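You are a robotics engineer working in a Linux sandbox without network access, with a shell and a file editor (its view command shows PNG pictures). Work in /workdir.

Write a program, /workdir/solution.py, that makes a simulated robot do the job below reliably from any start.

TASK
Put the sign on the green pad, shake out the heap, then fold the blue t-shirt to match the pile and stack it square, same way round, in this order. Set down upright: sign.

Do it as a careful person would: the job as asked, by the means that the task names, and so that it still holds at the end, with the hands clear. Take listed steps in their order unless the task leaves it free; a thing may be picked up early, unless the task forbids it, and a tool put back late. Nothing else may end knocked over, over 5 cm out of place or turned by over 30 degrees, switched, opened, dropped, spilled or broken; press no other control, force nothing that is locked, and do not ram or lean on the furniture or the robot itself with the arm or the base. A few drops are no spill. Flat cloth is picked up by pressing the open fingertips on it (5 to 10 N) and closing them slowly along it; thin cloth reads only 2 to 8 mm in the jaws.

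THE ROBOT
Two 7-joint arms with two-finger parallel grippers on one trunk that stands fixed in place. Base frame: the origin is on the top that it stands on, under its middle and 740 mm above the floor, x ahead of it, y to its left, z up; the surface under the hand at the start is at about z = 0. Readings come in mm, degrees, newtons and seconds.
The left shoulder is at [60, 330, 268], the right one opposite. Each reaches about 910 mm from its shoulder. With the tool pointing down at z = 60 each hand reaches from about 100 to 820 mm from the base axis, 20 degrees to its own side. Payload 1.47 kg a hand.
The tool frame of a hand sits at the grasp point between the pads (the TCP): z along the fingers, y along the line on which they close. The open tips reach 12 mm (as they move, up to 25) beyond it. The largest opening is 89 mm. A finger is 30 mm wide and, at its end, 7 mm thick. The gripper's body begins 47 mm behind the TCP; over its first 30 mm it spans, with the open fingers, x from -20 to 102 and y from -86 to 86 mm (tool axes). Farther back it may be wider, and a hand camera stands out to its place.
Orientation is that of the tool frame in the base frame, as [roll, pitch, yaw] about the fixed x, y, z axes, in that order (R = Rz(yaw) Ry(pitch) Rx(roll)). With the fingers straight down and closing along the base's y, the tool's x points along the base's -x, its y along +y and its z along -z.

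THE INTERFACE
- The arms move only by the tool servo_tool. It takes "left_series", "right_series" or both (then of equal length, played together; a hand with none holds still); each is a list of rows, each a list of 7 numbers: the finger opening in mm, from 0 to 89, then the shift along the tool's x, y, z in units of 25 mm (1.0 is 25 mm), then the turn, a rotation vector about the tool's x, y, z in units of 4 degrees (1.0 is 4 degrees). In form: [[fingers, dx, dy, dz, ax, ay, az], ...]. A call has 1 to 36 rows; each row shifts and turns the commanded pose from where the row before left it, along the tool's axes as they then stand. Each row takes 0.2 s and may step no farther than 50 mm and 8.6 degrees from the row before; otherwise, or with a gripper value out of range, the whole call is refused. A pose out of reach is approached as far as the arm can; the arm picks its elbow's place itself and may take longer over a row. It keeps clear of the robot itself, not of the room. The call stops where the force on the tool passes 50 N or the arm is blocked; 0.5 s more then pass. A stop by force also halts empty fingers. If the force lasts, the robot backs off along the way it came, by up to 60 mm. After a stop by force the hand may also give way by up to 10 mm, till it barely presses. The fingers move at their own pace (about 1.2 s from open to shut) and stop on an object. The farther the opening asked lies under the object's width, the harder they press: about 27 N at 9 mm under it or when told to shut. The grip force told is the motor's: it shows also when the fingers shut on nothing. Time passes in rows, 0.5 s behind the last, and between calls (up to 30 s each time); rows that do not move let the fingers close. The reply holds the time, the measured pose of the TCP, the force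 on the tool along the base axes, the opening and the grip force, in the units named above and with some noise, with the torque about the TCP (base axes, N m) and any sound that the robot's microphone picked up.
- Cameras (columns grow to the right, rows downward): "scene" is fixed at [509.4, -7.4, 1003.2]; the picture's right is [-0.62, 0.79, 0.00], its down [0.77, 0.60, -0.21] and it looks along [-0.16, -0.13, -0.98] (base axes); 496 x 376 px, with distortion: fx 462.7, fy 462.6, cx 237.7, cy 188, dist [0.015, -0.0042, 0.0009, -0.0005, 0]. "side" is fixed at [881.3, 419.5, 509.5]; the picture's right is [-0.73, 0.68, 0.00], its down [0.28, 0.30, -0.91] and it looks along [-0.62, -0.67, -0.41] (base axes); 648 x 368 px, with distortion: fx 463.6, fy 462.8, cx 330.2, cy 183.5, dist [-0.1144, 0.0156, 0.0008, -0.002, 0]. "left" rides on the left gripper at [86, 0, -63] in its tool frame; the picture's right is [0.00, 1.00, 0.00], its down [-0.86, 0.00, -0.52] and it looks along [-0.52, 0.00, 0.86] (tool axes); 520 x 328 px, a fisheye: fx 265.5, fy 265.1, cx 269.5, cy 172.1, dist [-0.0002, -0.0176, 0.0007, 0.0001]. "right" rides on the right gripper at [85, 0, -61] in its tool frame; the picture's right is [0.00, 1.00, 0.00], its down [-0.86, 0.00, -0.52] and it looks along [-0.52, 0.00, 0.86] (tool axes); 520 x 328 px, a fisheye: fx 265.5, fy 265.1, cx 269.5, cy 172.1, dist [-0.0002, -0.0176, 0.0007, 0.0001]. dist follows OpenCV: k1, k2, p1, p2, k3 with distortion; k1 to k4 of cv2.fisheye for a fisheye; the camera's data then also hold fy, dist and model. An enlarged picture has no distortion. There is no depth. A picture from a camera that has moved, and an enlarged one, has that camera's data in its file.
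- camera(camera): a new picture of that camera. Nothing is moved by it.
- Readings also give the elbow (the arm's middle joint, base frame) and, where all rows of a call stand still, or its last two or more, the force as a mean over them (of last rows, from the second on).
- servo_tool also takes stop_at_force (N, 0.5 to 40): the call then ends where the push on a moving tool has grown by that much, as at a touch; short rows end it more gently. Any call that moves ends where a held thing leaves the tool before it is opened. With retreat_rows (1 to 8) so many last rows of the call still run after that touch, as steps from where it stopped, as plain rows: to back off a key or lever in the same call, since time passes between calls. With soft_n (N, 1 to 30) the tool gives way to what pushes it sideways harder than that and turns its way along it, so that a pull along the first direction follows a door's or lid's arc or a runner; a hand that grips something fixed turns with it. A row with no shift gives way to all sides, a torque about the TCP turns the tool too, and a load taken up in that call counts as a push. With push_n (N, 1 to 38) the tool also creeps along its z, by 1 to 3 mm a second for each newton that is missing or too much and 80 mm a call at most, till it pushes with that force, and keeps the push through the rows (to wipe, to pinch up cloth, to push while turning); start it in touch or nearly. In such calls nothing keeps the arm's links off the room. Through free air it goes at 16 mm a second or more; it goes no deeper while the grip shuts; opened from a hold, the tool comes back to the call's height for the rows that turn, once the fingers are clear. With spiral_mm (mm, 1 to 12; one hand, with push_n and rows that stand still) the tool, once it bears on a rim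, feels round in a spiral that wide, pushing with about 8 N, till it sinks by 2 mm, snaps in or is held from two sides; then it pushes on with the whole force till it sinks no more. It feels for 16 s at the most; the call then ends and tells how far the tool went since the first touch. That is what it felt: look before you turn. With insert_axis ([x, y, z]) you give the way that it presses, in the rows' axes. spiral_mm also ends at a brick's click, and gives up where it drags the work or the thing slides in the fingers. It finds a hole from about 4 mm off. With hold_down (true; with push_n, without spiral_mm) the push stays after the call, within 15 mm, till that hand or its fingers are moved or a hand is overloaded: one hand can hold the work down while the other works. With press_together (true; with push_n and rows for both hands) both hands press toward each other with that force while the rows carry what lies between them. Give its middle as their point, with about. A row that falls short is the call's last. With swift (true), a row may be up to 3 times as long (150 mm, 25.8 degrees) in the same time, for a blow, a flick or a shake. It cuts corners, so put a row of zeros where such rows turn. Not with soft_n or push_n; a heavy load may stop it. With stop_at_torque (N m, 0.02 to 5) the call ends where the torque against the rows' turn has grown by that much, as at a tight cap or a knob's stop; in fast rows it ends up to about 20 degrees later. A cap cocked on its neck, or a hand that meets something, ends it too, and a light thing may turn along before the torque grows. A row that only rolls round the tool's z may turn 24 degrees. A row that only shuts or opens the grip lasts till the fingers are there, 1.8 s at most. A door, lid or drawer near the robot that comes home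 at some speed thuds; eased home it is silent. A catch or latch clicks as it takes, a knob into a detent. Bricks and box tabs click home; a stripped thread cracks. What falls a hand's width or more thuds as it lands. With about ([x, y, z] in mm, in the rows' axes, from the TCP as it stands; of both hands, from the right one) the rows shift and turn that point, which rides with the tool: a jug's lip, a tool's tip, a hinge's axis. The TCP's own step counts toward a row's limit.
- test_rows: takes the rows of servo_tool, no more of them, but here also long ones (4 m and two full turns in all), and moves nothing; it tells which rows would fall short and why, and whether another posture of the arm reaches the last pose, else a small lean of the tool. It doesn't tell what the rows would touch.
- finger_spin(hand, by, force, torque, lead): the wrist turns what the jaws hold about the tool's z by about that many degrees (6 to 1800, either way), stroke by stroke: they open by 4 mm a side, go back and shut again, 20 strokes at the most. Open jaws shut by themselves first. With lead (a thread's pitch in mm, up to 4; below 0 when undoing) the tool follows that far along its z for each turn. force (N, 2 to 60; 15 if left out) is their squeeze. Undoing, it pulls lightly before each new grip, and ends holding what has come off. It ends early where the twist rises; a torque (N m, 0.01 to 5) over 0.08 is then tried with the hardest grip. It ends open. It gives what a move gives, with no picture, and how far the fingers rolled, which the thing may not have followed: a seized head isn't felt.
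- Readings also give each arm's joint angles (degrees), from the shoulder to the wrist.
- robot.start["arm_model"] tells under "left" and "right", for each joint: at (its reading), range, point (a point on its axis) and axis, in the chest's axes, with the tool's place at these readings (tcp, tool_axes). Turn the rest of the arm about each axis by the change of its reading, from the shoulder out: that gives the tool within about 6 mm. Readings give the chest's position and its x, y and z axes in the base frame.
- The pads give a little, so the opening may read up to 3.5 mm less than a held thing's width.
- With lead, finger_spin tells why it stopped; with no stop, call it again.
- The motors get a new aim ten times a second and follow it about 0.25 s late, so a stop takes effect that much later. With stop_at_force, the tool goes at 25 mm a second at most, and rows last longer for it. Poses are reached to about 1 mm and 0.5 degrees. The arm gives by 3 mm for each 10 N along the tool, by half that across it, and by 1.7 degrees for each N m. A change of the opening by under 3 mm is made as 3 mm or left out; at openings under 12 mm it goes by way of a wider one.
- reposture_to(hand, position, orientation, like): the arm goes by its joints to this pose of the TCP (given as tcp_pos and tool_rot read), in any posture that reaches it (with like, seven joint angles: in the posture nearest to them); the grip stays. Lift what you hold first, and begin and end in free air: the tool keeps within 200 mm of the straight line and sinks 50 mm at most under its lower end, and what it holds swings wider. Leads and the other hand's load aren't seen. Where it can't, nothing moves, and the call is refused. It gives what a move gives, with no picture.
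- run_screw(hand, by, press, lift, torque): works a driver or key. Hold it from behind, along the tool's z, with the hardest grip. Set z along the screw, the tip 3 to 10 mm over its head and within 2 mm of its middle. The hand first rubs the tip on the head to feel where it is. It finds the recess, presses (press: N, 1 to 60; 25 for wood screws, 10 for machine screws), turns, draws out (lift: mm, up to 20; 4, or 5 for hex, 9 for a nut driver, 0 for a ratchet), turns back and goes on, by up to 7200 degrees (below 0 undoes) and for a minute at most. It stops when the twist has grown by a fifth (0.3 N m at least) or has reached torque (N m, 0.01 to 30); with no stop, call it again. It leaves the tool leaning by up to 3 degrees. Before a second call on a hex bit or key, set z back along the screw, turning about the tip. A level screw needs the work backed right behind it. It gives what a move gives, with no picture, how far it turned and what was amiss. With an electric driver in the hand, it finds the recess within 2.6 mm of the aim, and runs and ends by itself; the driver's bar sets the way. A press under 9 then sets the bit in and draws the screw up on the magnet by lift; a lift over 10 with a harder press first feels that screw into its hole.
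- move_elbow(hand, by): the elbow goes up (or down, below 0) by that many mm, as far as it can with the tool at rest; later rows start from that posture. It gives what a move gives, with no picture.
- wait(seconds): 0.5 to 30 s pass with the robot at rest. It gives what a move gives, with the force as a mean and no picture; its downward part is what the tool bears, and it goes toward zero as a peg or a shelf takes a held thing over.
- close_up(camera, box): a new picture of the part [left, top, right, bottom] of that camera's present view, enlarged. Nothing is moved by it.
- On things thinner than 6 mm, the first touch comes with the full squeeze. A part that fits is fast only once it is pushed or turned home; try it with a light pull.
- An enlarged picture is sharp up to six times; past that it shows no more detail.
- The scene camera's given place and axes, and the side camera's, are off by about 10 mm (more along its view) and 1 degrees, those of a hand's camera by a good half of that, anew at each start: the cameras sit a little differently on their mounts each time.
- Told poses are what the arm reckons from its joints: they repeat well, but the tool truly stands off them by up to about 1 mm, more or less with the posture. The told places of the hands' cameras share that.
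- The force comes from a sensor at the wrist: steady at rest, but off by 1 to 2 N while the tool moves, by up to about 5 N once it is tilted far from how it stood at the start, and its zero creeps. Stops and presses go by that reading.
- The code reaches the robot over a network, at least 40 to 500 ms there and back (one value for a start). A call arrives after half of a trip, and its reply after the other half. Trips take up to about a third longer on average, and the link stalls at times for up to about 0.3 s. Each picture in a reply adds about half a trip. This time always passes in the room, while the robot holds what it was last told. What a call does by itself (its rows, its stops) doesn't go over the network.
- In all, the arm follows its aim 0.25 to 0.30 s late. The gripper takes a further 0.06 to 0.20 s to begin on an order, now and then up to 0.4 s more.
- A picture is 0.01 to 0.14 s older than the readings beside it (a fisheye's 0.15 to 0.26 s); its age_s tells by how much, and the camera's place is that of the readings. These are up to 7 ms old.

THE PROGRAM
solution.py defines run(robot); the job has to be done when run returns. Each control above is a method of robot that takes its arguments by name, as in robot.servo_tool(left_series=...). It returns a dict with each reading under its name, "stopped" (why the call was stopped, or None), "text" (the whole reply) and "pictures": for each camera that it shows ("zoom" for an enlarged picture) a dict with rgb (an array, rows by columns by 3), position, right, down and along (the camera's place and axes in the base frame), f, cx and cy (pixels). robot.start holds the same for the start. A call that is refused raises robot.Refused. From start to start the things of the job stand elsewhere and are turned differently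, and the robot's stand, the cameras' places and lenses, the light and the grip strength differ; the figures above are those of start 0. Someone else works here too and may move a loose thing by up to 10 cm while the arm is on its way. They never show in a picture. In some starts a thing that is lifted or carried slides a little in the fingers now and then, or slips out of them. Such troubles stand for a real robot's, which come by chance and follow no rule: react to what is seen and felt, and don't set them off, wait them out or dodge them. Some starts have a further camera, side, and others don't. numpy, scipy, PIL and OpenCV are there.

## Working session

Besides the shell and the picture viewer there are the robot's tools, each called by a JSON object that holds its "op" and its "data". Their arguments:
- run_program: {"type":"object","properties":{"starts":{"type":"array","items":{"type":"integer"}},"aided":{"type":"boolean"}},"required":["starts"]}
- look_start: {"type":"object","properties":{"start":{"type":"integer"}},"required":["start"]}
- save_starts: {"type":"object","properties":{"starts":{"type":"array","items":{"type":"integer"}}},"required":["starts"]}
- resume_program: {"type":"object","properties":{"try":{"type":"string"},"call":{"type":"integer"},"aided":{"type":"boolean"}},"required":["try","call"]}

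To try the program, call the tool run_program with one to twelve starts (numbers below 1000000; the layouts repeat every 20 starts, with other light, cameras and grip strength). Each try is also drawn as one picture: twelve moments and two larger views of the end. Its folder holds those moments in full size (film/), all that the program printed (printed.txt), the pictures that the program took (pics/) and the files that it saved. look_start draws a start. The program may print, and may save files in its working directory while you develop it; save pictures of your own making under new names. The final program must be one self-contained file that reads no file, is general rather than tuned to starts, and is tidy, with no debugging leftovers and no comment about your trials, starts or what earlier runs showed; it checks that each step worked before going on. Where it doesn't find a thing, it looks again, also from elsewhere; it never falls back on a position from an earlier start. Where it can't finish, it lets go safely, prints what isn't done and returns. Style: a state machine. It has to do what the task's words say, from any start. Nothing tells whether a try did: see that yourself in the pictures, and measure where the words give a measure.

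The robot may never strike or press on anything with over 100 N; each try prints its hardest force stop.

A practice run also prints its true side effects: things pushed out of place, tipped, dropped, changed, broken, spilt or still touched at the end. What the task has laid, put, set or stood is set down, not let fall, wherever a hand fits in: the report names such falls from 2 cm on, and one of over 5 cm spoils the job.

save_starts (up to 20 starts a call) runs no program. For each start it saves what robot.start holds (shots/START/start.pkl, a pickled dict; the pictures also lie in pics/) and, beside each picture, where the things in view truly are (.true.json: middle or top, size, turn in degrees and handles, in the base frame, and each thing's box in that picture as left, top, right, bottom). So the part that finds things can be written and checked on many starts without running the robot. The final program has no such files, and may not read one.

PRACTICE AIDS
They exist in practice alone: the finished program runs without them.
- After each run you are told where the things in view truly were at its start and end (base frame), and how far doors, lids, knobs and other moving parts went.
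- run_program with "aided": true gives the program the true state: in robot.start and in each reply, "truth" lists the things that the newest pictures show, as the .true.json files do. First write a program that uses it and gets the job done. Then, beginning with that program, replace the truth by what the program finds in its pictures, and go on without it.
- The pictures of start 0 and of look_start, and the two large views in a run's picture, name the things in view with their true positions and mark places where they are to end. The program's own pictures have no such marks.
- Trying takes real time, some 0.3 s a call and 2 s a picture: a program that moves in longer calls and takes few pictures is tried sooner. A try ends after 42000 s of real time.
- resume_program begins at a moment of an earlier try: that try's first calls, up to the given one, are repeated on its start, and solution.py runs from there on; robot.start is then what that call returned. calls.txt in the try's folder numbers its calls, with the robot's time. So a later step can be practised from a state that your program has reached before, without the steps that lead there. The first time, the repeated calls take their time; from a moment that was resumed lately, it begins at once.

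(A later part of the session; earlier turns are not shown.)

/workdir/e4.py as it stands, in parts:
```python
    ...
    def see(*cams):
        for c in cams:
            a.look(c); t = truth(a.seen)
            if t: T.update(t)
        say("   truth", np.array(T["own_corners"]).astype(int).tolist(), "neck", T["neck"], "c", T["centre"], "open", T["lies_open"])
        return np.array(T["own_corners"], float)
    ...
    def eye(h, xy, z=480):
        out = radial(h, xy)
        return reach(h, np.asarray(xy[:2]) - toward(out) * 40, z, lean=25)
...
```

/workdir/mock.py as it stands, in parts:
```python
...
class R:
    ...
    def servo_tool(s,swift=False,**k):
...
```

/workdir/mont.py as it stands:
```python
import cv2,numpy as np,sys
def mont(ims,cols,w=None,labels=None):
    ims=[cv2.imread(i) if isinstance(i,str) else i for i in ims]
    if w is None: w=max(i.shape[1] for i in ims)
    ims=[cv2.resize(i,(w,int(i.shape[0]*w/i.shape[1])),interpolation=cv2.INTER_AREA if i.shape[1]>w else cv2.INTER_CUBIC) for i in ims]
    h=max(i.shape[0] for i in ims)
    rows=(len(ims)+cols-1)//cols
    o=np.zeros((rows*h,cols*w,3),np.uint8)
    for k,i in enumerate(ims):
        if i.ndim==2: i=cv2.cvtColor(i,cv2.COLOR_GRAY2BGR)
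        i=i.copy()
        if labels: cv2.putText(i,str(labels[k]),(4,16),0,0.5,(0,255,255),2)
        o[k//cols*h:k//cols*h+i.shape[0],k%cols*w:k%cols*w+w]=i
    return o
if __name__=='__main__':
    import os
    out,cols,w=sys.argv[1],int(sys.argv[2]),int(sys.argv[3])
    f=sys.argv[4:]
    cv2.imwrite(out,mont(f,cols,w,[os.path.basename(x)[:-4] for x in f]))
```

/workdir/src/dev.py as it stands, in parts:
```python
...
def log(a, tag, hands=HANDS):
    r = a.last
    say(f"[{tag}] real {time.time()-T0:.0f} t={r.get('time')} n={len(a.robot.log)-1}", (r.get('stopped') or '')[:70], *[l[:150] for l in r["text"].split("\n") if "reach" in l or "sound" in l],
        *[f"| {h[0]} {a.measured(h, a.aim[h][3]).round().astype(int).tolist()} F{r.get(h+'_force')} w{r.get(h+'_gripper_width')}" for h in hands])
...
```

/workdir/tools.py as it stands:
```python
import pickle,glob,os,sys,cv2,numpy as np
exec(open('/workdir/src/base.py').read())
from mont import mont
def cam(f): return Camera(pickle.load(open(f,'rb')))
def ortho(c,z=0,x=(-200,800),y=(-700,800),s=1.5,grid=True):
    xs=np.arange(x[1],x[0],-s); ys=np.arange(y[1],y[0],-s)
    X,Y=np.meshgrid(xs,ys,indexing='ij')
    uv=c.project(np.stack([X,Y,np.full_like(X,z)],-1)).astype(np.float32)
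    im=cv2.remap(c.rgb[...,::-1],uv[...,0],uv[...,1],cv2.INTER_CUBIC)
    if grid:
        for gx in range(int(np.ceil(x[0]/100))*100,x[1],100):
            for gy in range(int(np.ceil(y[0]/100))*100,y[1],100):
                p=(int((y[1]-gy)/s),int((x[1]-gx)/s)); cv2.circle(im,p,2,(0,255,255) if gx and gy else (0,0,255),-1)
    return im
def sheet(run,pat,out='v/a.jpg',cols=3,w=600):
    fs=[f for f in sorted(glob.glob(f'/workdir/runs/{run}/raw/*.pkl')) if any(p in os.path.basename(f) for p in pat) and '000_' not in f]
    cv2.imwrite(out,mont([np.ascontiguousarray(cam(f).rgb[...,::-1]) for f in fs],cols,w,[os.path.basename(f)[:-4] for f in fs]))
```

View /workdir/v/a.jpg

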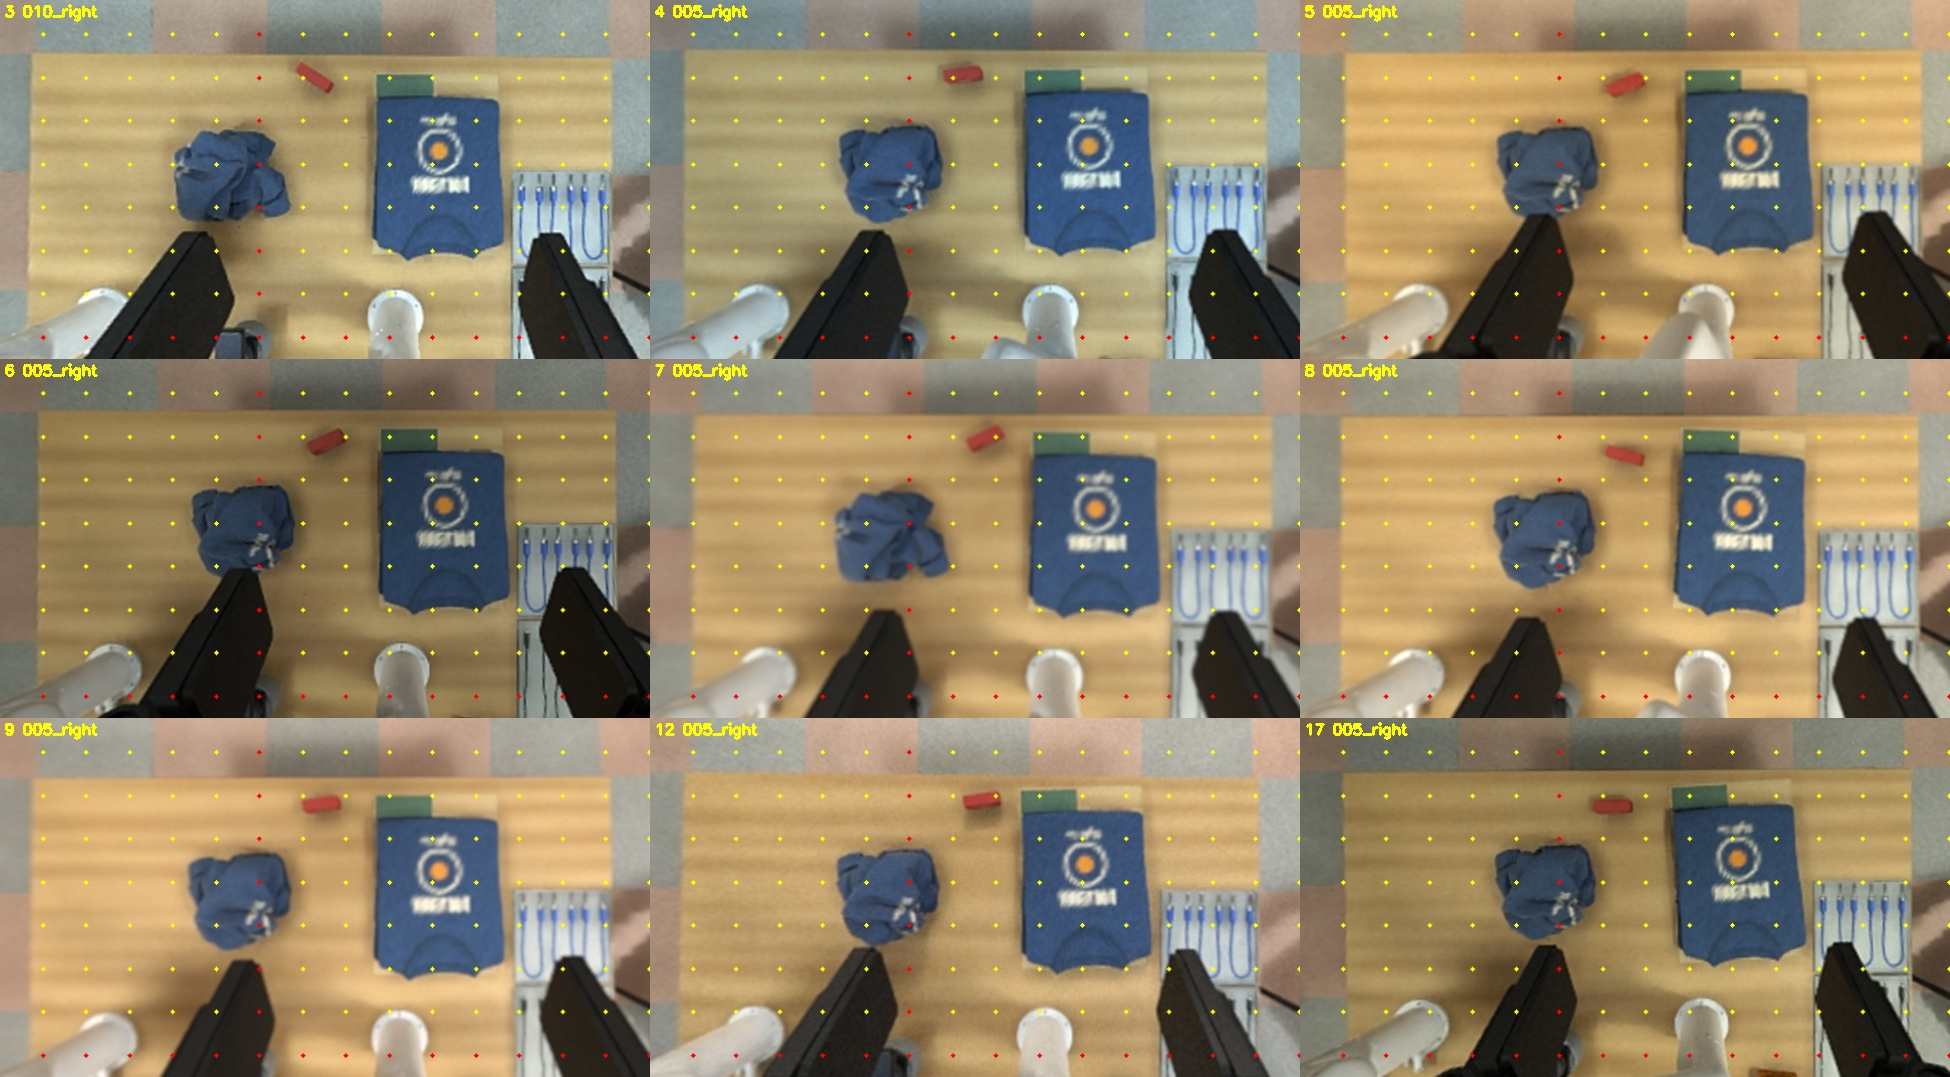

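```bash
cd /workdir; cat > src/base.py <<'E'
"""Puts the sign on its pad, shakes out the heaped t-shirt, folds it like the pile and stacks it there."""
import math

import cv2
import numpy as np
from scipy import ndimage, optimize, signal, spatial
from scipy.spatial.transform import Rotation

# The robot. Lengths are in mm and angles in degrees, in the base frame.
HANDS = ("left", "right")
SIDE = {"left": 1.0, "right": -1.0}
OTHER = {"left": "right", "right": "left"}
SHOULDER = {"left": np.array([60.0, 330.0, 268.0]), "right": np.array([60.0, -330.0, 268.0])}
DOWN = np.diag([-1.0, 1.0, -1.0])
OPEN = 89.0
TIP = 25.0
WRIST = (272.0, 76.0)


def vec(*values):
    return np.array(values, float)


def unit(v):
    v = np.asarray(v, float)
    return v / max(np.linalg.norm(v), 1e-9)


def gap(a, b):
    return math.hypot(a[0] - b[0], a[1] - b[1])


def heading(v):
    return math.degrees(math.atan2(v[1], v[0]))


def toward(degrees):
    return vec(math.cos(math.radians(degrees)), math.sin(math.radians(degrees)))


def wrap(degrees, period=360.0):
    return (degrees + period / 2) % period - period / 2


def turned(points, degrees):
    c, s = toward(degrees)
    return np.asarray(points, float) @ np.array([[c, s], [-s, c]])


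def pose(xy, z, twist, lean=(0.0, 0.0)):
    """Place of the shut fingertips, heading of the hand's camera side, and lean of the fingers from plumb."""
    return vec(xy[0], xy[1], z, twist, lean[0], lean[1])


def tool_axes(p):
    swing = Rotation.from_rotvec([p[5], -p[4], 0], degrees=True)
    return (swing * Rotation.from_euler("z", p[3] - 180, degrees=True)).as_matrix() @ DOWN


def radial(hand, xy):
    return heading(np.asarray(xy[:2]) - SHOULDER[hand][:2])


def wrist_reach(hand, xy, z, lean):
    c, s = toward(lean)
    return math.hypot(gap(xy, SHOULDER[hand]) - WRIST[0] * s - WRIST[1] * c,
                      z + WRIST[0] * c - WRIST[1] * s - SHOULDER[hand][2])


def reach(hand, xy, z, twist=None, lean=0.0, limit=615.0):
    """A pose that leans away from the shoulder no more than the arm's length asks for."""
    out = radial(hand, xy)
    leans = np.arange(lean, 121.0, 2.0)
    lean = leans[np.argmin([max(wrist_reach(hand, xy, z, a), limit) for a in leans])]
    return pose(xy, z, out if twist is None else twist, toward(out) * lean)


def twist_for(hand, xy, closing):
    """The twist that shuts the fingers along a heading, with the camera facing away from the shoulder."""
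    out = radial(hand, xy)
    return out + wrap(closing + 90 - out, 180)


class Arms:
    """Turns paths of poses into rows and remembers where each hand was sent."""

    def __init__(self, robot):
        self.robot = robot
        self.last = robot.start
        self.grip = {h: OPEN for h in HANDS}
        self.aim = {}
        for h in HANDS:
            twist = radial(h, robot.start[h + "_tcp_pos"]) + SIDE[h] * robot.start[h + "_joint angles"][6]
            self.aim[h] = self.measured(h, twist)

    def axes(self, hand):
        return Rotation.from_euler("xyz", self.last[hand + "_tool_rot"], degrees=True).as_matrix()

    def measured(self, hand, twist):
        r = self.axes(hand)
        lean = unit(r[:2, 2]) * math.degrees(math.acos(np.clip(-r[2, 2], -1, 1)))
        x = Rotation.from_rotvec([-lean[1], lean[0], 0], degrees=True).apply(r[:, 0])
        tip = np.array(self.last[hand + "_tcp_pos"]) + TIP * r[:, 2]
        return pose(tip, tip[2], twist + wrap(heading(x) - twist), lean)

    def width(self, hand):
        return self.last[hand + "_gripper_width"]

    def at_height(self, hand, z):
        return reach(hand, self.aim[hand], z, self.aim[hand][3])

    def tracks(self, legs, step):
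        """A leg is {hand: pose, "grip": {hand: opening}, "step": mm a row, "rows": least number of rows}."""
        hands = [h for h in HANDS if any(h in leg or h in leg.get("grip", ()) for leg in legs)]
        now = {h: np.append(self.aim[h], self.grip[h]) for h in hands}
        out = {h: [] for h in hands}
        for leg in legs:
            goal = {h: np.append(leg.get(h, now[h][:6]), leg.get("grip", {}).get(h, now[h][6])) for h in hands}
            pace, n = leg.get("step", step), leg.get("rows", 1)
            for h in hands:
                goal[h][2] = max(goal[h][2], 0.0)
                way = [tool_axes(now[h] + (goal[h] - now[h]) * k / 8) for k in range(9)]
                spin = 8 * max(Rotation.from_matrix(r.T @ s).magnitude() for r, s in zip(way, way[1:]))
                n = max(n, math.ceil(np.linalg.norm(goal[h][:3] - now[h][:3]) / pace),
                        math.ceil(math.degrees(spin) / (8.0 if pace <= 45 else min(pace / 4, 23.0))))
            for h in hands:
                out[h] += [np.append((now[h] + (goal[h] - now[h]) * k / n)[:6], goal[h][6]) for k in range(1, n + 1)]
            now = goal
        return out

    def rows(self, hand, track):
        out, r = [], tool_axes(self.aim[hand])
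        p = self.aim[hand][:3] - TIP * r[:, 2]
        for row in track:
            s = tool_axes(row)
            q = row[:3] - TIP * s[:, 2]
            out.append([float(row[6]), *(r.T @ (q - p) / 25).tolist(),
                        *(Rotation.from_matrix(r.T @ s).as_rotvec(degrees=True) / 4).tolist()])
            p, r = q, s
        return out

    def go(self, *legs, step=45.0, **options):
        """Plays the legs and tells whether they ran to their end."""
        if max(leg.get("step", step) for leg in legs) > 45:
            options["swift"] = True
        tracks = self.tracks(legs, step)
        for k in range(0, len(next(iter(tracks.values()))), 36):
            part = {h: t[k:k + 36] for h, t in tracks.items()}
            self.last = self.robot.servo_tool(**{h + "_series": self.rows(h, t) for h, t in part.items()}, **options)
            plain = not self.last["stopped"] and "push_n" not in options and "out of reach" not in self.last["text"]
            for h, t in part.items():
                real = self.measured(h, t[-1][3])
                miss = np.abs(real - t[-1][:6])
                self.aim[h] = t[-1][:6] if plain and miss[:3].max() < 6 and miss[3:].max() < 2 else real
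                self.grip[h] = t[-1][6]
            log(self, "go", list(part))  # dev
            if self.last["stopped"]:
                return False
        return True


class Camera:
    """A picture and its lens; fix is a small turn (degrees) and shift of the camera along its own axes."""

    def __init__(self, picture, fix=np.zeros(6)):
        self.picture = picture
        self.rgb = np.asarray(picture["rgb"])
        axes = np.array([picture["right"], picture["down"], picture["along"]], float)
        self.pos = np.array(picture["position"], float) + fix[3:] @ axes
        self.axes = Rotation.from_rotvec(fix[:3], degrees=True).as_matrix() @ axes
        self.f = vec(picture["f"], picture.get("fy", picture["f"]))
        self.c = vec(picture["cx"], picture["cy"])
        self.dist = np.array(picture.get("dist", np.zeros(5)), float)
        self.fisheye = picture.get("model") == "fisheye"

    def project(self, points):
        q = (np.asarray(points, float) - self.pos) @ self.axes.T
        k = self.dist
        if self.fisheye:
            r = np.hypot(q[..., 0], q[..., 1]) + 1e-9
            t = np.minimum(np.arctan2(r, q[..., 2]), 1.6)
            s = t * np.polyval([k[3], k[2], k[1], k[0], 1], t * t) / r
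            x, y = q[..., 0] * s, q[..., 1] * s
        else:
            u, v = (q[..., i] / np.maximum(q[..., 2], 1e-3) for i in (0, 1))
            r2 = np.minimum(u * u + v * v, 1.6)
            g = np.polyval([k[4], k[1], k[0], 1], r2)
            x = u * g + 2 * k[2] * u * v + k[3] * (r2 + 2 * u * u)
            y = v * g + k[2] * (r2 + 2 * v * v) + 2 * k[3] * u * v
        return np.stack([x, y], -1) * self.f + self.c

E
cat > /tmp/a.py <<'E'
exec(open('/workdir/src/base.py').read())
import pickle
S=pickle.load(open('/workdir/shots/0/start.pkl','rb'))
mount={}
for h in HANDS:
    R=Rotation.from_euler('xyz',S[h+'_tool_rot'],degrees=True).as_matrix(); c=Camera(S['pictures'][h])
    mount[h]=(R.T@(c.pos-np.array(S[h+'_tcp_pos'])-TIP*R[:,2]), c.axes@R)
print(mount['left'])
def campose(h,p):
    R=tool_axes(p); return p[:3]+R@mount[h][0], mount[h][1]@R.T
def aimed(h,xyz,twist,target,off=(0,0)):
    def miss(l):
        pos,ax=campose(h,pose(xyz,xyz[2],twist,l)); return ax@unit(target-pos)-unit([off[0],off[1],1])
    return pose(xyz,xyz[2],twist,optimize.least_squares(miss,toward(twist)*30).x)
D=vec(440,-420,45)
def sim(views,n=150):
    P={h:[aimed(h,D+vec(*o),t,D,off) for o,t,off in v] for h,v in views.items()}
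    P['left'].append(reach('left',(330,200),560,0,25)); P['right'].append(reach('right',(330,-330),560,0,25))
    for h in P: print(h,[ (p.round().astype(int).tolist(), round(wrist_reach(h,p,p[2],p[4:]@toward(radial(h,p))))) for p in P[h]])
    rng=np.random.default_rng(0); E={h:[] for h in HANDS}; E0=[]; ED=[]
    def app(pos,ax,f): return pos+f[3:]@ax, Rotation.from_rotvec(f[:3],degrees=True).as_matrix()@ax
    sig=vec(.45,.45,.45,4,4,4)
    for _ in range(n):
        true={h:rng.normal(size=6)*sig for h in HANDS}; obs=[]
        for h in HANDS:
            for p in P[h]:
                pos,ax=campose(h,p); tp,ta=app(pos,ax,true[h]+rng.normal(size=6)*vec(.06,.06,.06,.5,.5,.5))
                obs.append((h,pos,ax,unit(ta@unit(D-tp)+rng.normal(size=3)*.0008)))
        def res(x):
            r=[x[3:9]/sig,x[9:]/sig]
            for h,pos,ax,d in obs:
                tp,ta=app(pos,ax,x[3:9] if h=='left' else x[9:]); r.append((ta@unit(x[:3]-tp)-d)/.002)
            return np.concatenate(r)
        x=optimize.least_squares(res,np.r_[D,np.zeros(12)]).x; ED.append(x[:3]-D)
        for h,f in (('left',x[3:9]),('right',x[9:])):
            pos,ax=campose(h,reach(h,(380,60+130*SIDE[h]),520,0,25))
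            for T in ([300,60+280*SIDE[h],0],[600,60+280*SIDE[h],0],[450,60,0]):
                tp,ta=app(pos,ax,true[h]); d=ta@(vec(*T)-tp)
                for ff,L in ((f,E[h]),(np.zeros(6),E0)):
                    ep,ea=app(pos,ax,ff); w=ea.T@d; L.append(np.linalg.norm(ep-w*ep[2]/w[2]-T))
    print('raw',np.sqrt(np.mean(np.square(E0))).round(1),{h:np.sqrt(np.mean(np.square(e))).round(1) for h,e in E.items()},'dot',np.std(ED,0).round(1))
sim({'right':[((-20,0,160),0,(0,-.2)),((0,-30,330),70,(.5,0)),((-100,-190,230),20,(-.5,-.2)),((0,40,330),-110,(.5,-.2)),((-20,0,480),-20,(0,0))],
     'left':[((-40,430,420),-45,(0,0)),((40,400,250),-120,(-.4,-.1)),((60,330,230),-60,(.5,-.2)),((-100,420,260),20,(.5,-.1)),((-40,450,480),-20,(.7,-.2))]},40)
E
time python3 /tmp/a.py
```

```text
(array([ 86.19309755,  -0.84937664, -87.25053007]), array([[ 3.57111355e-04,  1.00000214e+00,  1.39937885e-03],
       [-8.57203217e-01,  1.00547151e-03, -5.15004683e-01],
       [-5.15103727e-01, -1.00163648e-03,  8.57200331e-01]]))
right [([420, -420, 205, 0, 8, 0], 324), ([440, -450, 375, 70, -27, 38], 623), ([340, -610, 275, 20, 44, 8], 303), ([440, -380, 375, -110, 29, -26], 343), ([420, -420, 525, -20, 28, -10], 487), ([330, -330, 560, 0, 25, 0], 514)]
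left [([400, 10, 465, -45, 25, -66], 313), ([480, -20, 295, -120, -45, -62], 530), ([500, -90, 275, -60, 30, -51], 351), ([340, 0, 305, 20, 24, -20], 324), ([400, 30, 525, -20, 34, -11], 507), ([330, 200, 560, 0, 23, -11], 519)]
raw 9.9 {'left': np.float64(1.2), 'right': np.float64(1.1)} dot [0.4 0.4 0.9]
real	0m5.924s
user	0m4.173s
sys	0m0.959s
```

```bash
cd /workdir; cat > /tmp/a.py <<'E'
exec(open('/workdir/tools.py').read())
a=ortho(cam('runs/006_start0/raw/023_right.pkl'),3,x=(100,660),y=(-350,550),s=.8)
b=ortho(cam('runs/006_start5/raw/023_right.pkl'),3,x=(100,660),y=(-350,550),s=.8)
cv2.imwrite('v/a.jpg',np.vstack([a,b]))
E
python3 /tmp/a.py; grep -n truth runs/006_start0/log.txt | sed -n 4,7p
```

```text
12:   truth [[482, -227, 678], [515, 44, 376], [482, 449, 682], [479, -34, 204]] neck [477.0, 317.0, 337.0] c [479.0, 122.0, 497.0] open 0.15
14:   truth [[201, -240, 66], [430, 60, 17], [201, 445, 71], [513, -19, 1]] neck [450.0, 333.0, 2.0] c [304.0, 126.0, 13.0] open 0.55
15:   truth [[221, -271, 8], [430, 60, 17], [201, 444, 71], [513, -19, 1]] neck [450.0, 333.0, 2.0] c [304.0, 126.0, 11.0] open 0.56
21:   truth [[474, -159, 317], [453, 303, 313], [481, 441, 763], [486, -210, 749]] neck [492.0, 97.0, 624.0] c [475.0, 86.0, 623.0] open 0.1
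```

View /workdir/v/a.jpg

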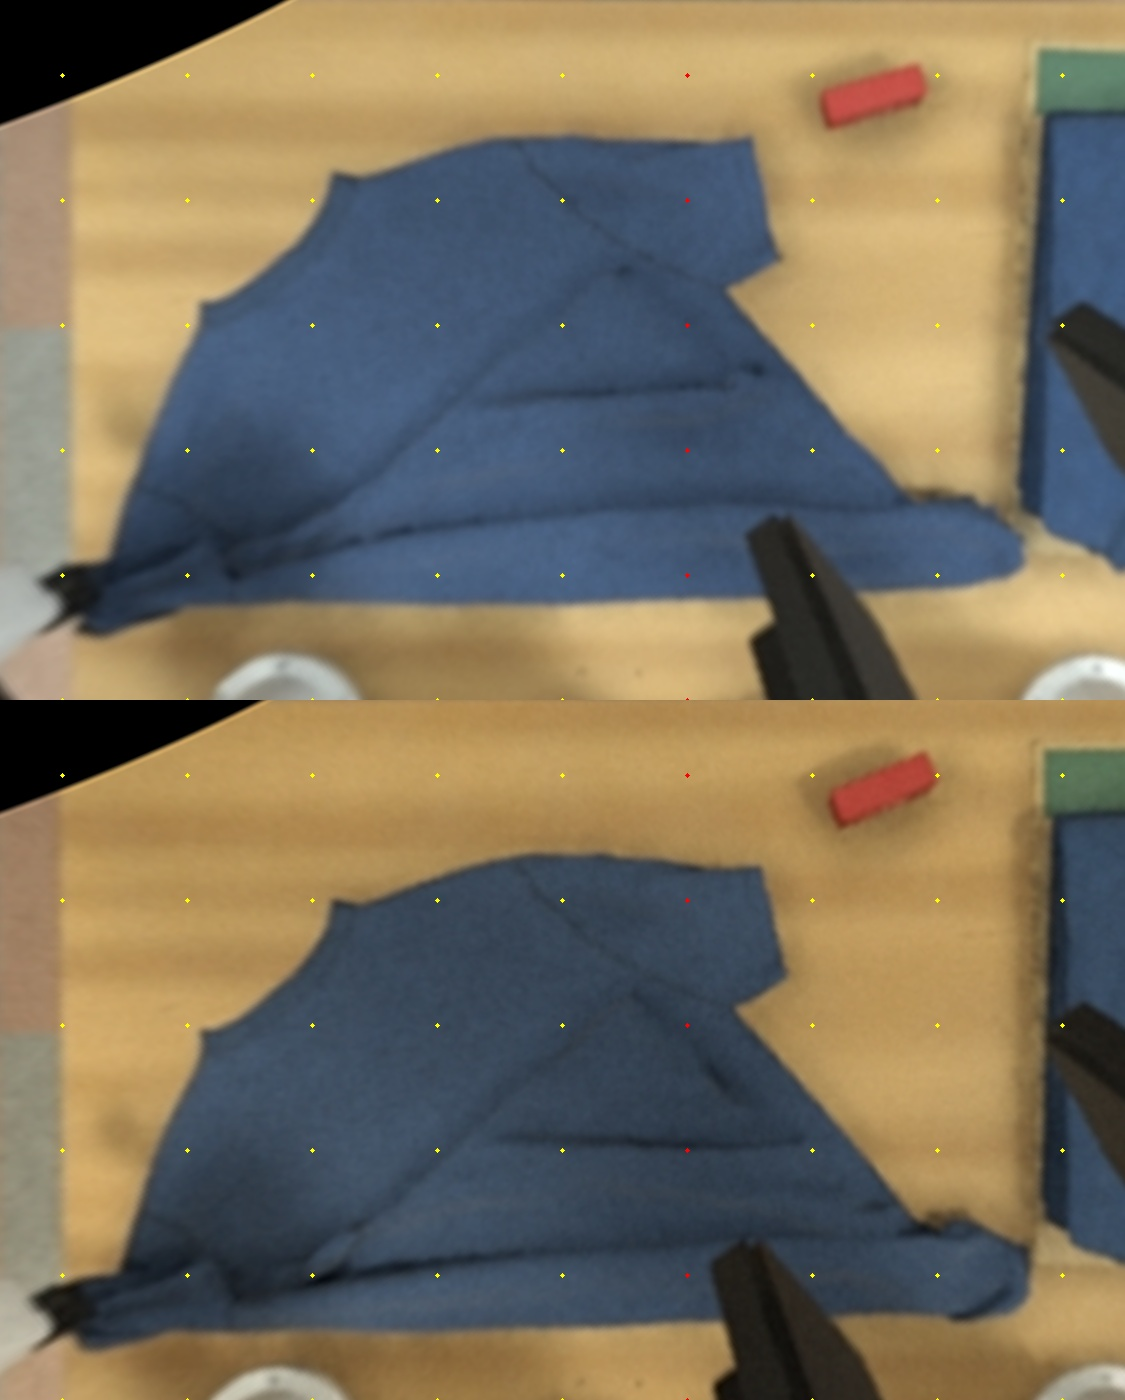

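```bash
cd /workdir; cat > /tmp/a.py <<'E'
exec(open('/workdir/tools.py').read())
a=ortho(cam('runs/006_start5/raw/037_right.pkl'),3,x=(130,700),y=(-300,550),s=.8)
b=ortho(cam('runs/006_start3/raw/051_left.pkl'),3,x=(130,730),y=(-300,550),s=.8)
cv2.imwrite('v/a.jpg',np.vstack([a,b]))
E
python3 /tmp/a.py; cat runs/006_start0/log.txt | cut -c1-220 | tail -22
```

```text
   length 751.0 0
[laid] real 828 t=22.4 n=8  | l [419, 429, 320, 16, 0, 0] F[-0.2, -0.4, -0.3] w4.4 | r [388, -95, 481, 36, 20, 15] F[-1.2, 0.4, -0.2] w88.7
   truth [[411, -126, 11], [362, 142, 5], [423, 431, 321], [318, -31, 1]] neck [382.0, 303.0, 10.0] c [380.0, 183.0, 76.0] open 0.26
[at] real 981 t=25.3 n=12  | r [412, -105, 5, 0, 0, 0] F[0.2, 0.1, 0.2] w50.0
[pinched] real 1175 t=29.8 n=13  | r [413, -104, 3, 0, 0, 0] F[-0.4, 0.2, 6.1] w4.1
[diagonal] real 1424 t=35.4 n=14  | l [480, 448, 679, 16, 38, 11] F[-0.8, -1.0, -0.3] w4.4 | r [478, -228, 677, 13, 37, 9] F[-1.5, 1.0, -0.8] w4.1
   truth [[482, -227, 678], [515, 44, 376], [482, 449, 682], [479, -34, 204]] neck [477.0, 317.0, 337.0] c [479.0, 122.0, 497.0] open 0.15
[diag laid] real 1653 t=40.3 n=17  | l [199, 442, 69, 38, 0, 0] F[-0.1, -0.3, 0.4] w4.4 | r [197, -240, 67, 33, 0, 0] F[-0.7, -0.1, -0.2] w4.1
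   truth [[201, -240, 66], [430, 60, 17], [201, 445, 71], [513, -19, 1]] neck [450.0, 333.0, 2.0] c [304.0, 126.0, 13.0] open 0.55
   truth [[221, -271, 8], [430, 60, 17], [201, 444, 71], [513, -19, 1]] neck [450.0, 333.0, 2.0] c [304.0, 126.0, 11.0] open 0.56
[at] real 1955 t=48.4 n=24  | r [489, -19, 2, 90, 0, 0] F[0.0, 0.1, 3.0] w50.3
[pinched] real 2150 t=52.1 n=25  | r [490, -17, 4, 90, 0, 0] F[-0.7, -0.2, 6.5] w4.8
[sleeves] real 2291 t=55.1 n=26  | l [482, 440, 760, 15, 52, 14] F[-0.7, -7.2, 0.0] w4.8 | r [479, -228, 758, 14, 53, 13] F[-2.3, 7.8, -1.1] w4.8
[stretched] real 2348 t=56.5 n=27 stopped in row 4 (left hand): the force on the tool changed by as much | l [482, 440, 760, 15, 52, 13] F[-0.9, -7.9, 0.0] w4.8 | r [477, -230, 760, 15, 53, 14] F[-2.1, 7.8, -1.4] w4.8
   span 670.0009857902761
   truth [[474, -159, 317], [453, 303, 313], [481, 441, 763], [486, -210, 749]] neck [492.0, 97.0, 624.0] c [475.0, 86.0, 623.0] open 0.1
[sl laid] real 2619 t=64.0 n=31  | l [477, 450, 69, 16, 0, 1] F[0.2, -6.7, 0.1] w4.4 | r [483, -221, 72, 14, 0, 0] F[-0.3, 6.3, -0.4] w4.8
   truth [[185, -148, 2], [189, 303, 1], [458, 373, 1], [464, -214, 10]] neck [478.0, 87.0, 2.0] c [418.0, 67.0, 12.0] open 0.51
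[at] real 2741 t=75.4 n=37  left hand out of reach, approached as far as the arm can: row 9 (row 9: joint 2, 4 at its end (1 is at the shoulder); short by 20.0 mm and 0.0 degrees | l [204, 291, 60, 45, 0, 0] F[0.1, -0.1,
[pinched] real 2796 t=78.5 n=38  left hand out of reach, approached as far as the arm can: row 7 (row 7: joint 2, 4 at its end (1 is at the shoulder); short by 0.0 mm and 0.0 degrees) | l [205, 291, 57, 45, -1, 1] F[-0.4
[at] real 2841 t=83.3 n=40  left hand out of reach, approached as far as the arm can: row 7 (row 7: joint 2, 4 at its end (1 is at the shoulder); short by 7.0 mm and 0.0 degrees) | l [213, 279, 45, -45, 0, 0] F[-0.6, -0.
[pinched] real 2878 t=86.4 n=41  left hand out of reach, approached as far as the arm can: row 7 (row 7: joint 2, 4 at its end (1 is at the shoulder); short by 0.0 mm and 0.0 degrees) | l [214, 279, 40, -45, 0, 0] F[-0.2
```

View /workdir/v/a.jpg

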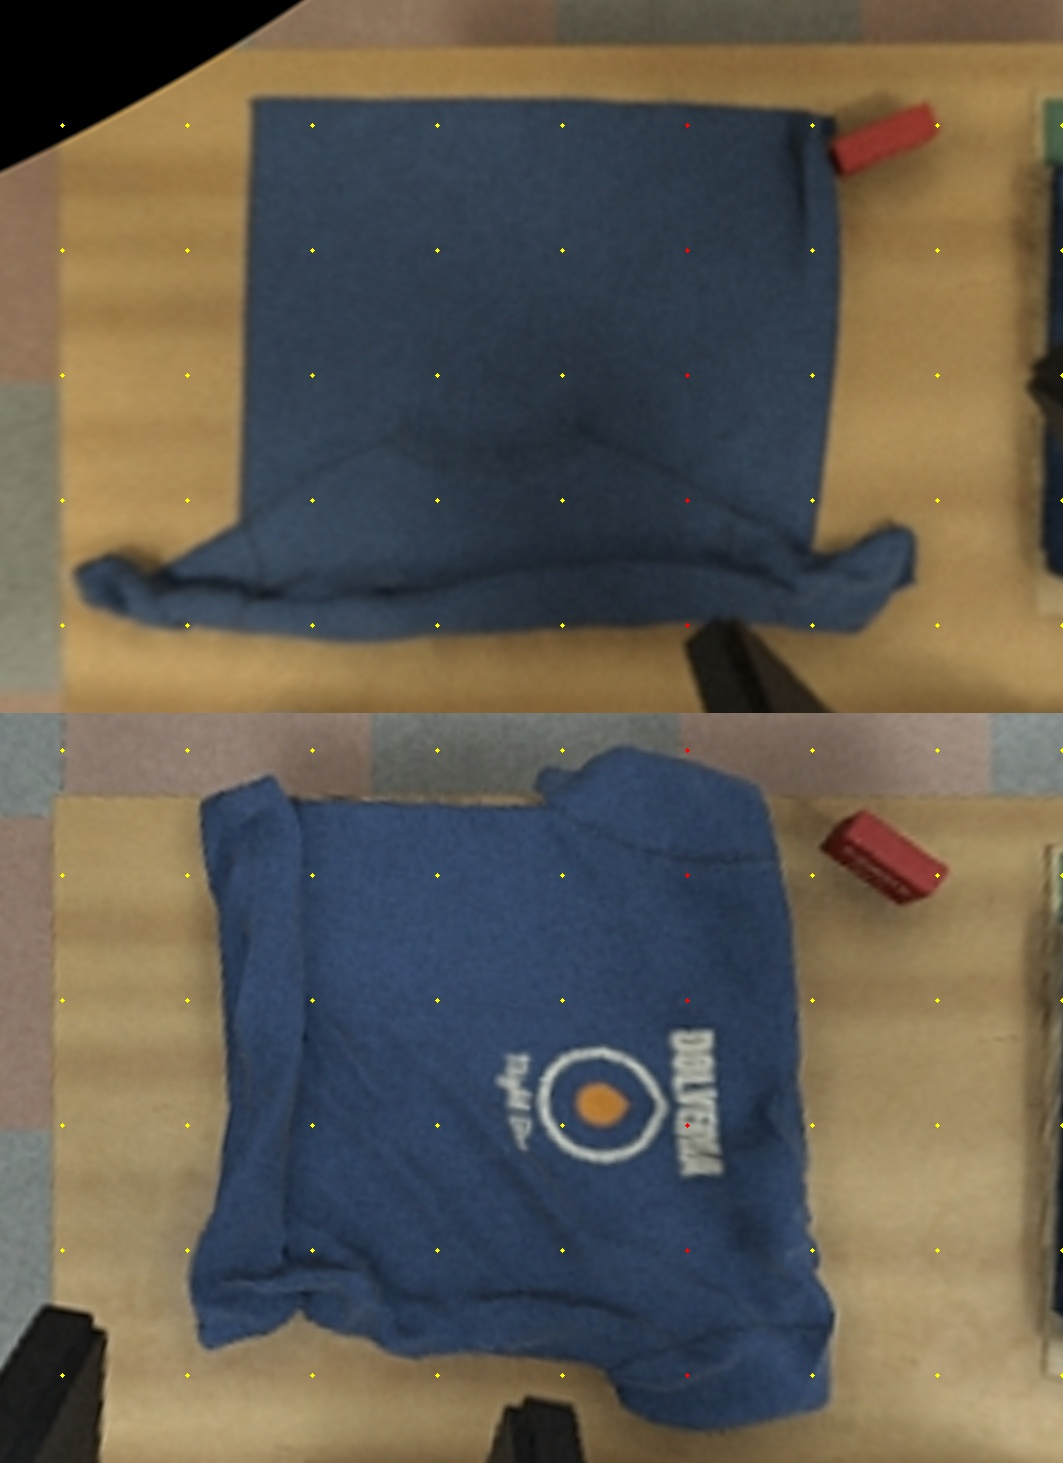

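```bash
cd /workdir
cat > src/see.py <<'E'

# The top view: a grid over the table.
CELL = 2.0
ORIGIN = vec(-20, -760)
GRID = ORIGIN + CELL * np.moveaxis(np.indices((410, 690)), 0, -1)

# The things. The flat t-shirt's frame has x across it, toward the wearer's right when it lies face up,
# and y from the hem toward the collar, where it is zero.
SIGN_SIZE = vec(80, 26, 40)
PAD_TOP = 6.0
LENGTH = 645.0
HALF_OUTLINE = vec([0, -20], [45, -15], [73, 0], [88, -20], [140, -45], [198, -82], [338, -205], [288, -293],
                   [236, -282], [231, -LENGTH])
OUTLINE = np.vstack([HALF_OUTLINE[::-1], HALF_OUTLINE[1:] * [-1, 1]])
PRINT_AREA = vec([-75, -150], [75, -150], [75, -325], [-75, -325])


def cell(xy):
    return (np.asarray(xy, float)[..., :2] - ORIGIN) / CELL


def sample(layer, xy):
    return ndimage.map_coordinates(layer.astype(np.float32), cell(np.atleast_2d(xy)).T, order=1)


def region(polygon):
    mask = np.zeros(GRID.shape[:2], np.uint8)
    return cv2.fillPoly(mask, [np.rint(cell(polygon)[:, ::-1]).astype(np.int32)], 1) > 0


def morph(mask, operation, radius):
    size = 2 * round(radius / CELL) + 1
    return cv2.morphologyEx(mask.astype(np.uint8), operation,
                            cv2.getStructuringElement(cv2.MORPH_ELLIPSE, (size, size))) > 0


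def area(mask):
    return mask.sum() * CELL ** 2


def blobs(mask, least):
    """The connected parts of a mask, their holes filled, the largest first."""
    labels, count = ndimage.label(ndimage.binary_fill_holes(mask))
    sizes = np.bincount(labels.ravel())[1:] * CELL ** 2
    return [labels == k + 1 for k in np.argsort(-sizes) if sizes[k] >= least]


class Box:
    """A rectangle on the table; its heading is that of its long side."""

    def __init__(self, centre, size, direction):
        self.centre, self.size, self.heading = np.asarray(centre, float), np.asarray(size, float), direction

    @classmethod
    def around(cls, mask):
        centre, size, direction = cv2.minAreaRect(GRID[mask].astype(np.float32))
        return cls(centre, sorted(size)[::-1], wrap(direction + 90 * (size[1] > size[0]), 180))

    def place(self, local):
        return self.centre + turned(local, self.heading)

    def local(self, xy):
        return turned(np.asarray(xy)[..., :2] - self.centre, -self.heading)

    def region(self, margin=0.0):
        return region(self.place(vec([1, 1], [-1, 1], [-1, -1], [1, -1]) * (self.size / 2 + margin)))


def tones(rgb):
    """Blueness, greenness and brightness, as logarithms."""
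    r, g, b = np.moveaxis(np.log(np.maximum(rgb, 0) + 4), -1, 0)
    return np.stack([b - r, g - r, (r + g + b) / 3], -1)


def resample(camera, points):
    pixels = camera.project(points).astype(np.float32)
    rgb = cv2.GaussianBlur(camera.rgb.astype(np.float32), (0, 0), 0.6)
    inside = ((pixels > 1) & (pixels < vec(*rgb.shape[1::-1]) - 2)).all(-1)
    return cv2.remap(rgb, pixels[..., 0], pixels[..., 1], cv2.INTER_CUBIC), inside


def level(xy, z):
    return np.concatenate([xy, np.full(xy.shape[:-1] + (1,), z)], -1)


def table_tone(camera, known=None):
    """The tones of the bare table in a picture; all colours are judged against them."""
    rgb, inside = resample(camera, level(GRID[70:330:2, ::2], 0.0))
    t = tones(rgb)[inside]
    if known is None:
        return np.median(t[t[:, 0] < np.percentile(t[:, 0], 50)], 0)
    t = t[(np.abs(t[:, :2] - known[:2]) < [0.22, 0.1]).all(1)]
    return np.median(t, 0) if len(t) > 300 else known


class TopView:
    """What some pictures show of one level plane, sorted by colour."""

    def __init__(self, cameras, z):
        points = level(GRID, z)
        best, tone = np.zeros(GRID.shape[:2]), np.zeros(points.shape)
        for camera in cameras:
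            rgb, inside = resample(camera, points)
            t = tones(rgb) - camera.table
            fingers = morph(morph((t[..., 2] < -1.15) & (t[..., 0] < 0.7), cv2.MORPH_OPEN, 8), cv2.MORPH_DILATE, 8)
            worth = inside * np.where(fingers, 1e-3, 1.0) * (camera.pos[2] - z) ** 2 / \
                np.linalg.norm(points - camera.pos, axis=-1) ** 3
            tone[worth > best] = t[worth > best]
            best = np.maximum(best, worth)
        blue, green, bright = np.moveaxis(tone, -1, 0)
        self.tone = tone  # dev
        self.bare = (best > 0) & (np.abs(blue) < 0.3) & (np.abs(green) < 0.16) & (bright > -1.2)
        core = morph((blue > 0.8) & (blue - green > 0.46), cv2.MORPH_OPEN, 4)
        self.blue = morph(core, cv2.MORPH_DILATE, 4) & (blue > 0.55)
        self.red = (green < -0.38) & (green < blue / 2 - 0.25)
        self.green = morph((green > 0.26) & (green > blue / 2 + 0.02) & (bright > -1.2), cv2.MORPH_OPEN, 6)
        self.pale = (best > 0) & (blue < 0.8) & (bright > -0.45)


def edge_points(mask, step=8.0):
    """Evenly spaced points of a mask's outline, with their outward normals."""
    contours, _ = cv2.findContours(mask.astype(np.uint8), cv2.RETR_EXTERNAL, cv2.CHAIN_APPROX_NONE)
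    line = ORIGIN + CELL * max(contours, key=len)[:, 0, ::-1]
    points, normals = along_outline(ndimage.gaussian_filter1d(line, 1.5, axis=0, mode="wrap"), step)
    return points + normals * CELL / 2, normals


def along_outline(polygon, step):
    line = np.vstack([polygon, polygon[:1]])
    run = np.append(0, np.cumsum(np.linalg.norm(np.diff(line, axis=0), axis=1)))
    at = np.arange(0, run[-1], step)
    points, ahead, behind = (np.stack([np.interp((at + d) % run[-1], run, line[:, i]) for i in (0, 1)], -1)
                             for d in (0, 6, -6))
    sense = np.sign(np.sum(line[:-1, 0] * line[1:, 1] - line[1:, 0] * line[:-1, 1]))
    normals = turned(ahead - behind, -90) * sense
    return points, normals / np.maximum(np.linalg.norm(normals, axis=1, keepdims=True), 1e-9)


MODEL, MODEL_NORMALS = along_outline(OUTLINE, 8.0)


class Cloth:
    """The t-shirt's footprint, and the part of its outline that borders on the bare table."""

    def __init__(self, view, mask):
        self.mask = mask
        self.ink = view.pale & morph(mask, cv2.MORPH_ERODE, 10)
        self.outline, normals = edge_points(mask)
        self.free = sample(view.bare, self.outline + 8 * normals) > 0.5
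        self.outward = normals
        self.points, self.normals = self.outline[self.free], normals[self.free]

    def edge(self, start, direction, within=60.0):
        """Where a line from inside the cloth leaves it, looking that far to either side of start."""
        line = start + np.arange(-within, within, 1.0)[:, None] * direction
        inside = sample(self.mask, line) > 0.5
        leaves = np.flatnonzero(inside[:-1] & ~inside[1:])
        return line[min(leaves, key=lambda k: abs(k - within))] if len(leaves) else None

    def tips(self):
        """Points that stick out of the footprint, with their directions, the most marked first."""
        depth = ndimage.distance_transform_edt(self.mask) * CELL
        core = GRID[depth >= min(70.0, 0.7 * depth.max())]
        out, nearest = spatial.cKDTree(core).query(self.outline)
        peaks = np.flatnonzero(out == ndimage.maximum_filter1d(out, 15, mode="wrap"))
        return [(self.outline[k], self.inward_from(self.outline[k])) for k in sorted(peaks, key=lambda k: -out[k])]

    def inward_from(self, tip):
        near = GRID[self.mask & (np.linalg.norm(GRID - tip, axis=-1) < 55)]
        return unit(near.mean(0) - tip)


class Lie:
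    """The flat t-shirt's outline, laid where it best meets the visible edges of the cloth."""

    def __init__(self, cloth, origin, turn):
        self.cloth, self.origin, self.turn = cloth, np.array(origin, float), float(turn)
        tree = spatial.cKDTree(np.hstack([cloth.points, 25 * cloth.normals]))
        for tolerance in (24, 18, 14, 11, 11):
            points, normals = self.place(MODEL), turned(MODEL_NORMALS, self.turn)
            distance, k = tree.query(np.hstack([points, 25 * normals]))
            weight = np.maximum(1 - (distance / tolerance) ** 2, 0)
            pivot = np.average(points, 0, weight + 1e-6)
            slope = np.column_stack([normals, np.sum(turned(points - pivot, 90) * normals, 1) / 200]) * weight[:, None]
            miss = np.sum((cloth.points[k] - points) * normals, 1) * weight
            move = np.linalg.solve(slope.T @ slope + 0.3 * np.eye(3), slope.T @ miss)
            self.origin = pivot + move[:2] + turned(self.origin - pivot, math.degrees(move[2] / 200))
            self.turn += math.degrees(move[2] / 200)
        distance, _ = tree.query(np.hstack([self.place(MODEL), 25 * turned(MODEL_NORMALS, self.turn)]))
        self.met = distance < 16
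        self.stray = area(cloth.mask & ~morph(region(self.place(OUTLINE)), cv2.MORPH_DILATE, 12))
        self.face_up = area(cloth.ink & region(self.place(PRINT_AREA))) > 500
        self.score = 8 * np.maximum(1 - (distance / 18) ** 2, 0).sum() - self.stray / 60

    def place(self, local):
        return self.origin + turned(local, self.turn)

    def local(self, xy):
        return turned(np.asarray(xy)[..., :2] - self.origin, -self.turn)

    def shows(self, local, radius):
        """The share of the outline near a point of the flat t-shirt that is seen where it should be."""
        return self.met[np.linalg.norm(MODEL - local, axis=1) < radius].mean()

    @classmethod
    def find(cls, cloth):
        if len(cloth.points) < 20:
            return None
        middle = cloth.points.mean(0)
        votes = np.zeros((90, 120, 120), np.float32)
        pivot = vec(0, -LENGTH / 2)
        for k in range(90):
            i, j = np.nonzero(turned(MODEL_NORMALS, 4 * k) @ cloth.normals.T > 0.96)
            bins = np.rint((cloth.points[j] - turned(MODEL[i] - pivot, 4 * k) - middle) / 8 + 60).astype(int)
            bins = bins[((bins >= 0) & (bins < 120)).all(1)]
            np.add.at(votes[k], (bins[:, 0], bins[:, 1]), 1)
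        votes = ndimage.gaussian_filter(votes, (0.5, 1, 1), mode="wrap")
        peaks = np.argwhere((votes == ndimage.maximum_filter(votes, (5, 7, 7), mode="wrap")) & (votes > 0))
        peaks = sorted(peaks, key=lambda p: -votes[tuple(p)])[:24]
        return max((cls(cloth, middle + (p[1:] - 60) * 8 - turned(pivot, 4 * p[0]), 4 * p[0]) for p in peaks),
                   key=lambda lie: lie.score, default=None)

E
sed -i 's/^import math$/import math/' src/base.py
python3 - <<'E'
import re
s=open('/workdir/src/base.py').read()
s=s.replace('''def vec(*values):
    return np.array(values, float)''','''def vec(*values):
    return np.array(values, float)''')
open('/workdir/src/base.py','w').write(s)
E
cat > tools.py <<'E'
import pickle,glob,os,sys,cv2,json,time,numpy as np
exec(open('/workdir/src/base.py').read()); exec(open('/workdir/src/see.py').read())
from mont import mont
def cam(f,fix=np.zeros(6)):
    c=Camera(pickle.load(open(f,'rb')),fix); c.table=table_tone(c,table_tone(c)); return c
def ortho(c,z=0,x=(-200,800),y=(-700,800),s=1.5,grid=True):
    xs=np.arange(x[1],x[0],-s); ys=np.arange(y[1],y[0],-s)
    X,Y=np.meshgrid(xs,ys,indexing='ij')
    uv=c.project(np.stack([X,Y,np.full_like(X,z)],-1)).astype(np.float32)
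    im=cv2.remap(np.ascontiguousarray(c.rgb[...,::-1]),uv[...,0],uv[...,1],cv2.INTER_CUBIC)
    if grid:
        for gx in range(int(np.ceil(x[0]/100))*100,x[1],100):
            for gy in range(int(np.ceil(y[0]/100))*100,y[1],100):
                p=(int((y[1]-gy)/s),int((x[1]-gx)/s)); cv2.circle(im,p,2,(0,255,255) if gx and gy else (0,0,255),-1)
    return im
def sheet(run,pat,out='v/a.jpg',cols=3,w=600):
    fs=[f for f in sorted(glob.glob(f'/workdir/runs/{run}/raw/*.pkl')) if any(p in os.path.basename(f) for p in pat) and '000_' not in f]
    cv2.imwrite(out,mont([np.ascontiguousarray(pickle.load(open(f,'rb'))['rgb'][...,::-1]) for f in fs],cols,w,[os.path.basename(f)[:-4] for f in fs]))
def draw(view,cloth=None,lie=None,pts=(),crop=(60,760,-620,560),s=1.0):
    u,w,br=np.moveaxis(view.tone+vec(-.6,-.19,5.0),-1,0); r=br-(u+w)/3
    im=np.clip(np.exp(np.stack([r+u,r+w,r],-1))-4,0,255).astype(np.uint8)
    im=np.ascontiguousarray(cv2.resize(im,None,fx=s,fy=s,interpolation=cv2.INTER_CUBIC))
    P=lambda p:tuple(np.rint((cell(p)[::-1]+.5)*s-.5).astype(int).tolist())
    if cloth is not None:
        for p,f in zip(cloth.outline,cloth.free): cv2.circle(im,P(p),1 if s>1.4 else 0,(255,255,255) if f else (255,0,255),-1)
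    if lie is not None:
        for p,m in zip(lie.place(MODEL),lie.met): cv2.circle(im,P(p),1,(0,255,0) if m else (0,0,255),-1)
    for k,p in enumerate(pts): cv2.circle(im,P(p),4,(0,255,255) if k==0 else (255,255,0),1)
    a=P((crop[0],crop[2])); b=P((crop[1],crop[3]))
    return np.ascontiguousarray(im[a[1]:b[1],a[0]:b[0]][::-1,::-1])
E
cat > /tmp/a.py <<'E'
exec(open('/workdir/tools.py').read())
ims=[];lab=[]
fs=[f for s in (0,1,2,3,5) for f in sorted(glob.glob(f'runs/006_start{s}/raw/0*_*.pkl')) if ('left' in f or 'right' in f) and int(os.path.basename(f)[:3])>8]
fs+=['runs/003_start3/raw/009_left.pkl']+[f'runs/003_start{s}/raw/004_left.pkl' for s in (4,6,7,9)]
for f in fs:
    t=time.time()
    v=TopView([cam(f)],3); b=blobs(morph(v.blue&(GRID[...,1]>-262),cv2.MORPH_CLOSE,8),10000)
    if not b: continue
    c=Cloth(v,b[0]); l=Lie.find(c); tp=c.tips()
    ims.append(draw(v,c,l,[p for p,d in tp[:3]],crop=(40,760,-420,560))); lab.append(f'{f[9:15]} {os.path.basename(f)[:5]} {l.score:.0f} up{int(l.face_up)} {time.time()-t:.1f}s')
cv2.imwrite('v/a.jpg',mont(ims,4,490,lab))
E
python3 /tmp/a.py
```

```text
(no output)
```

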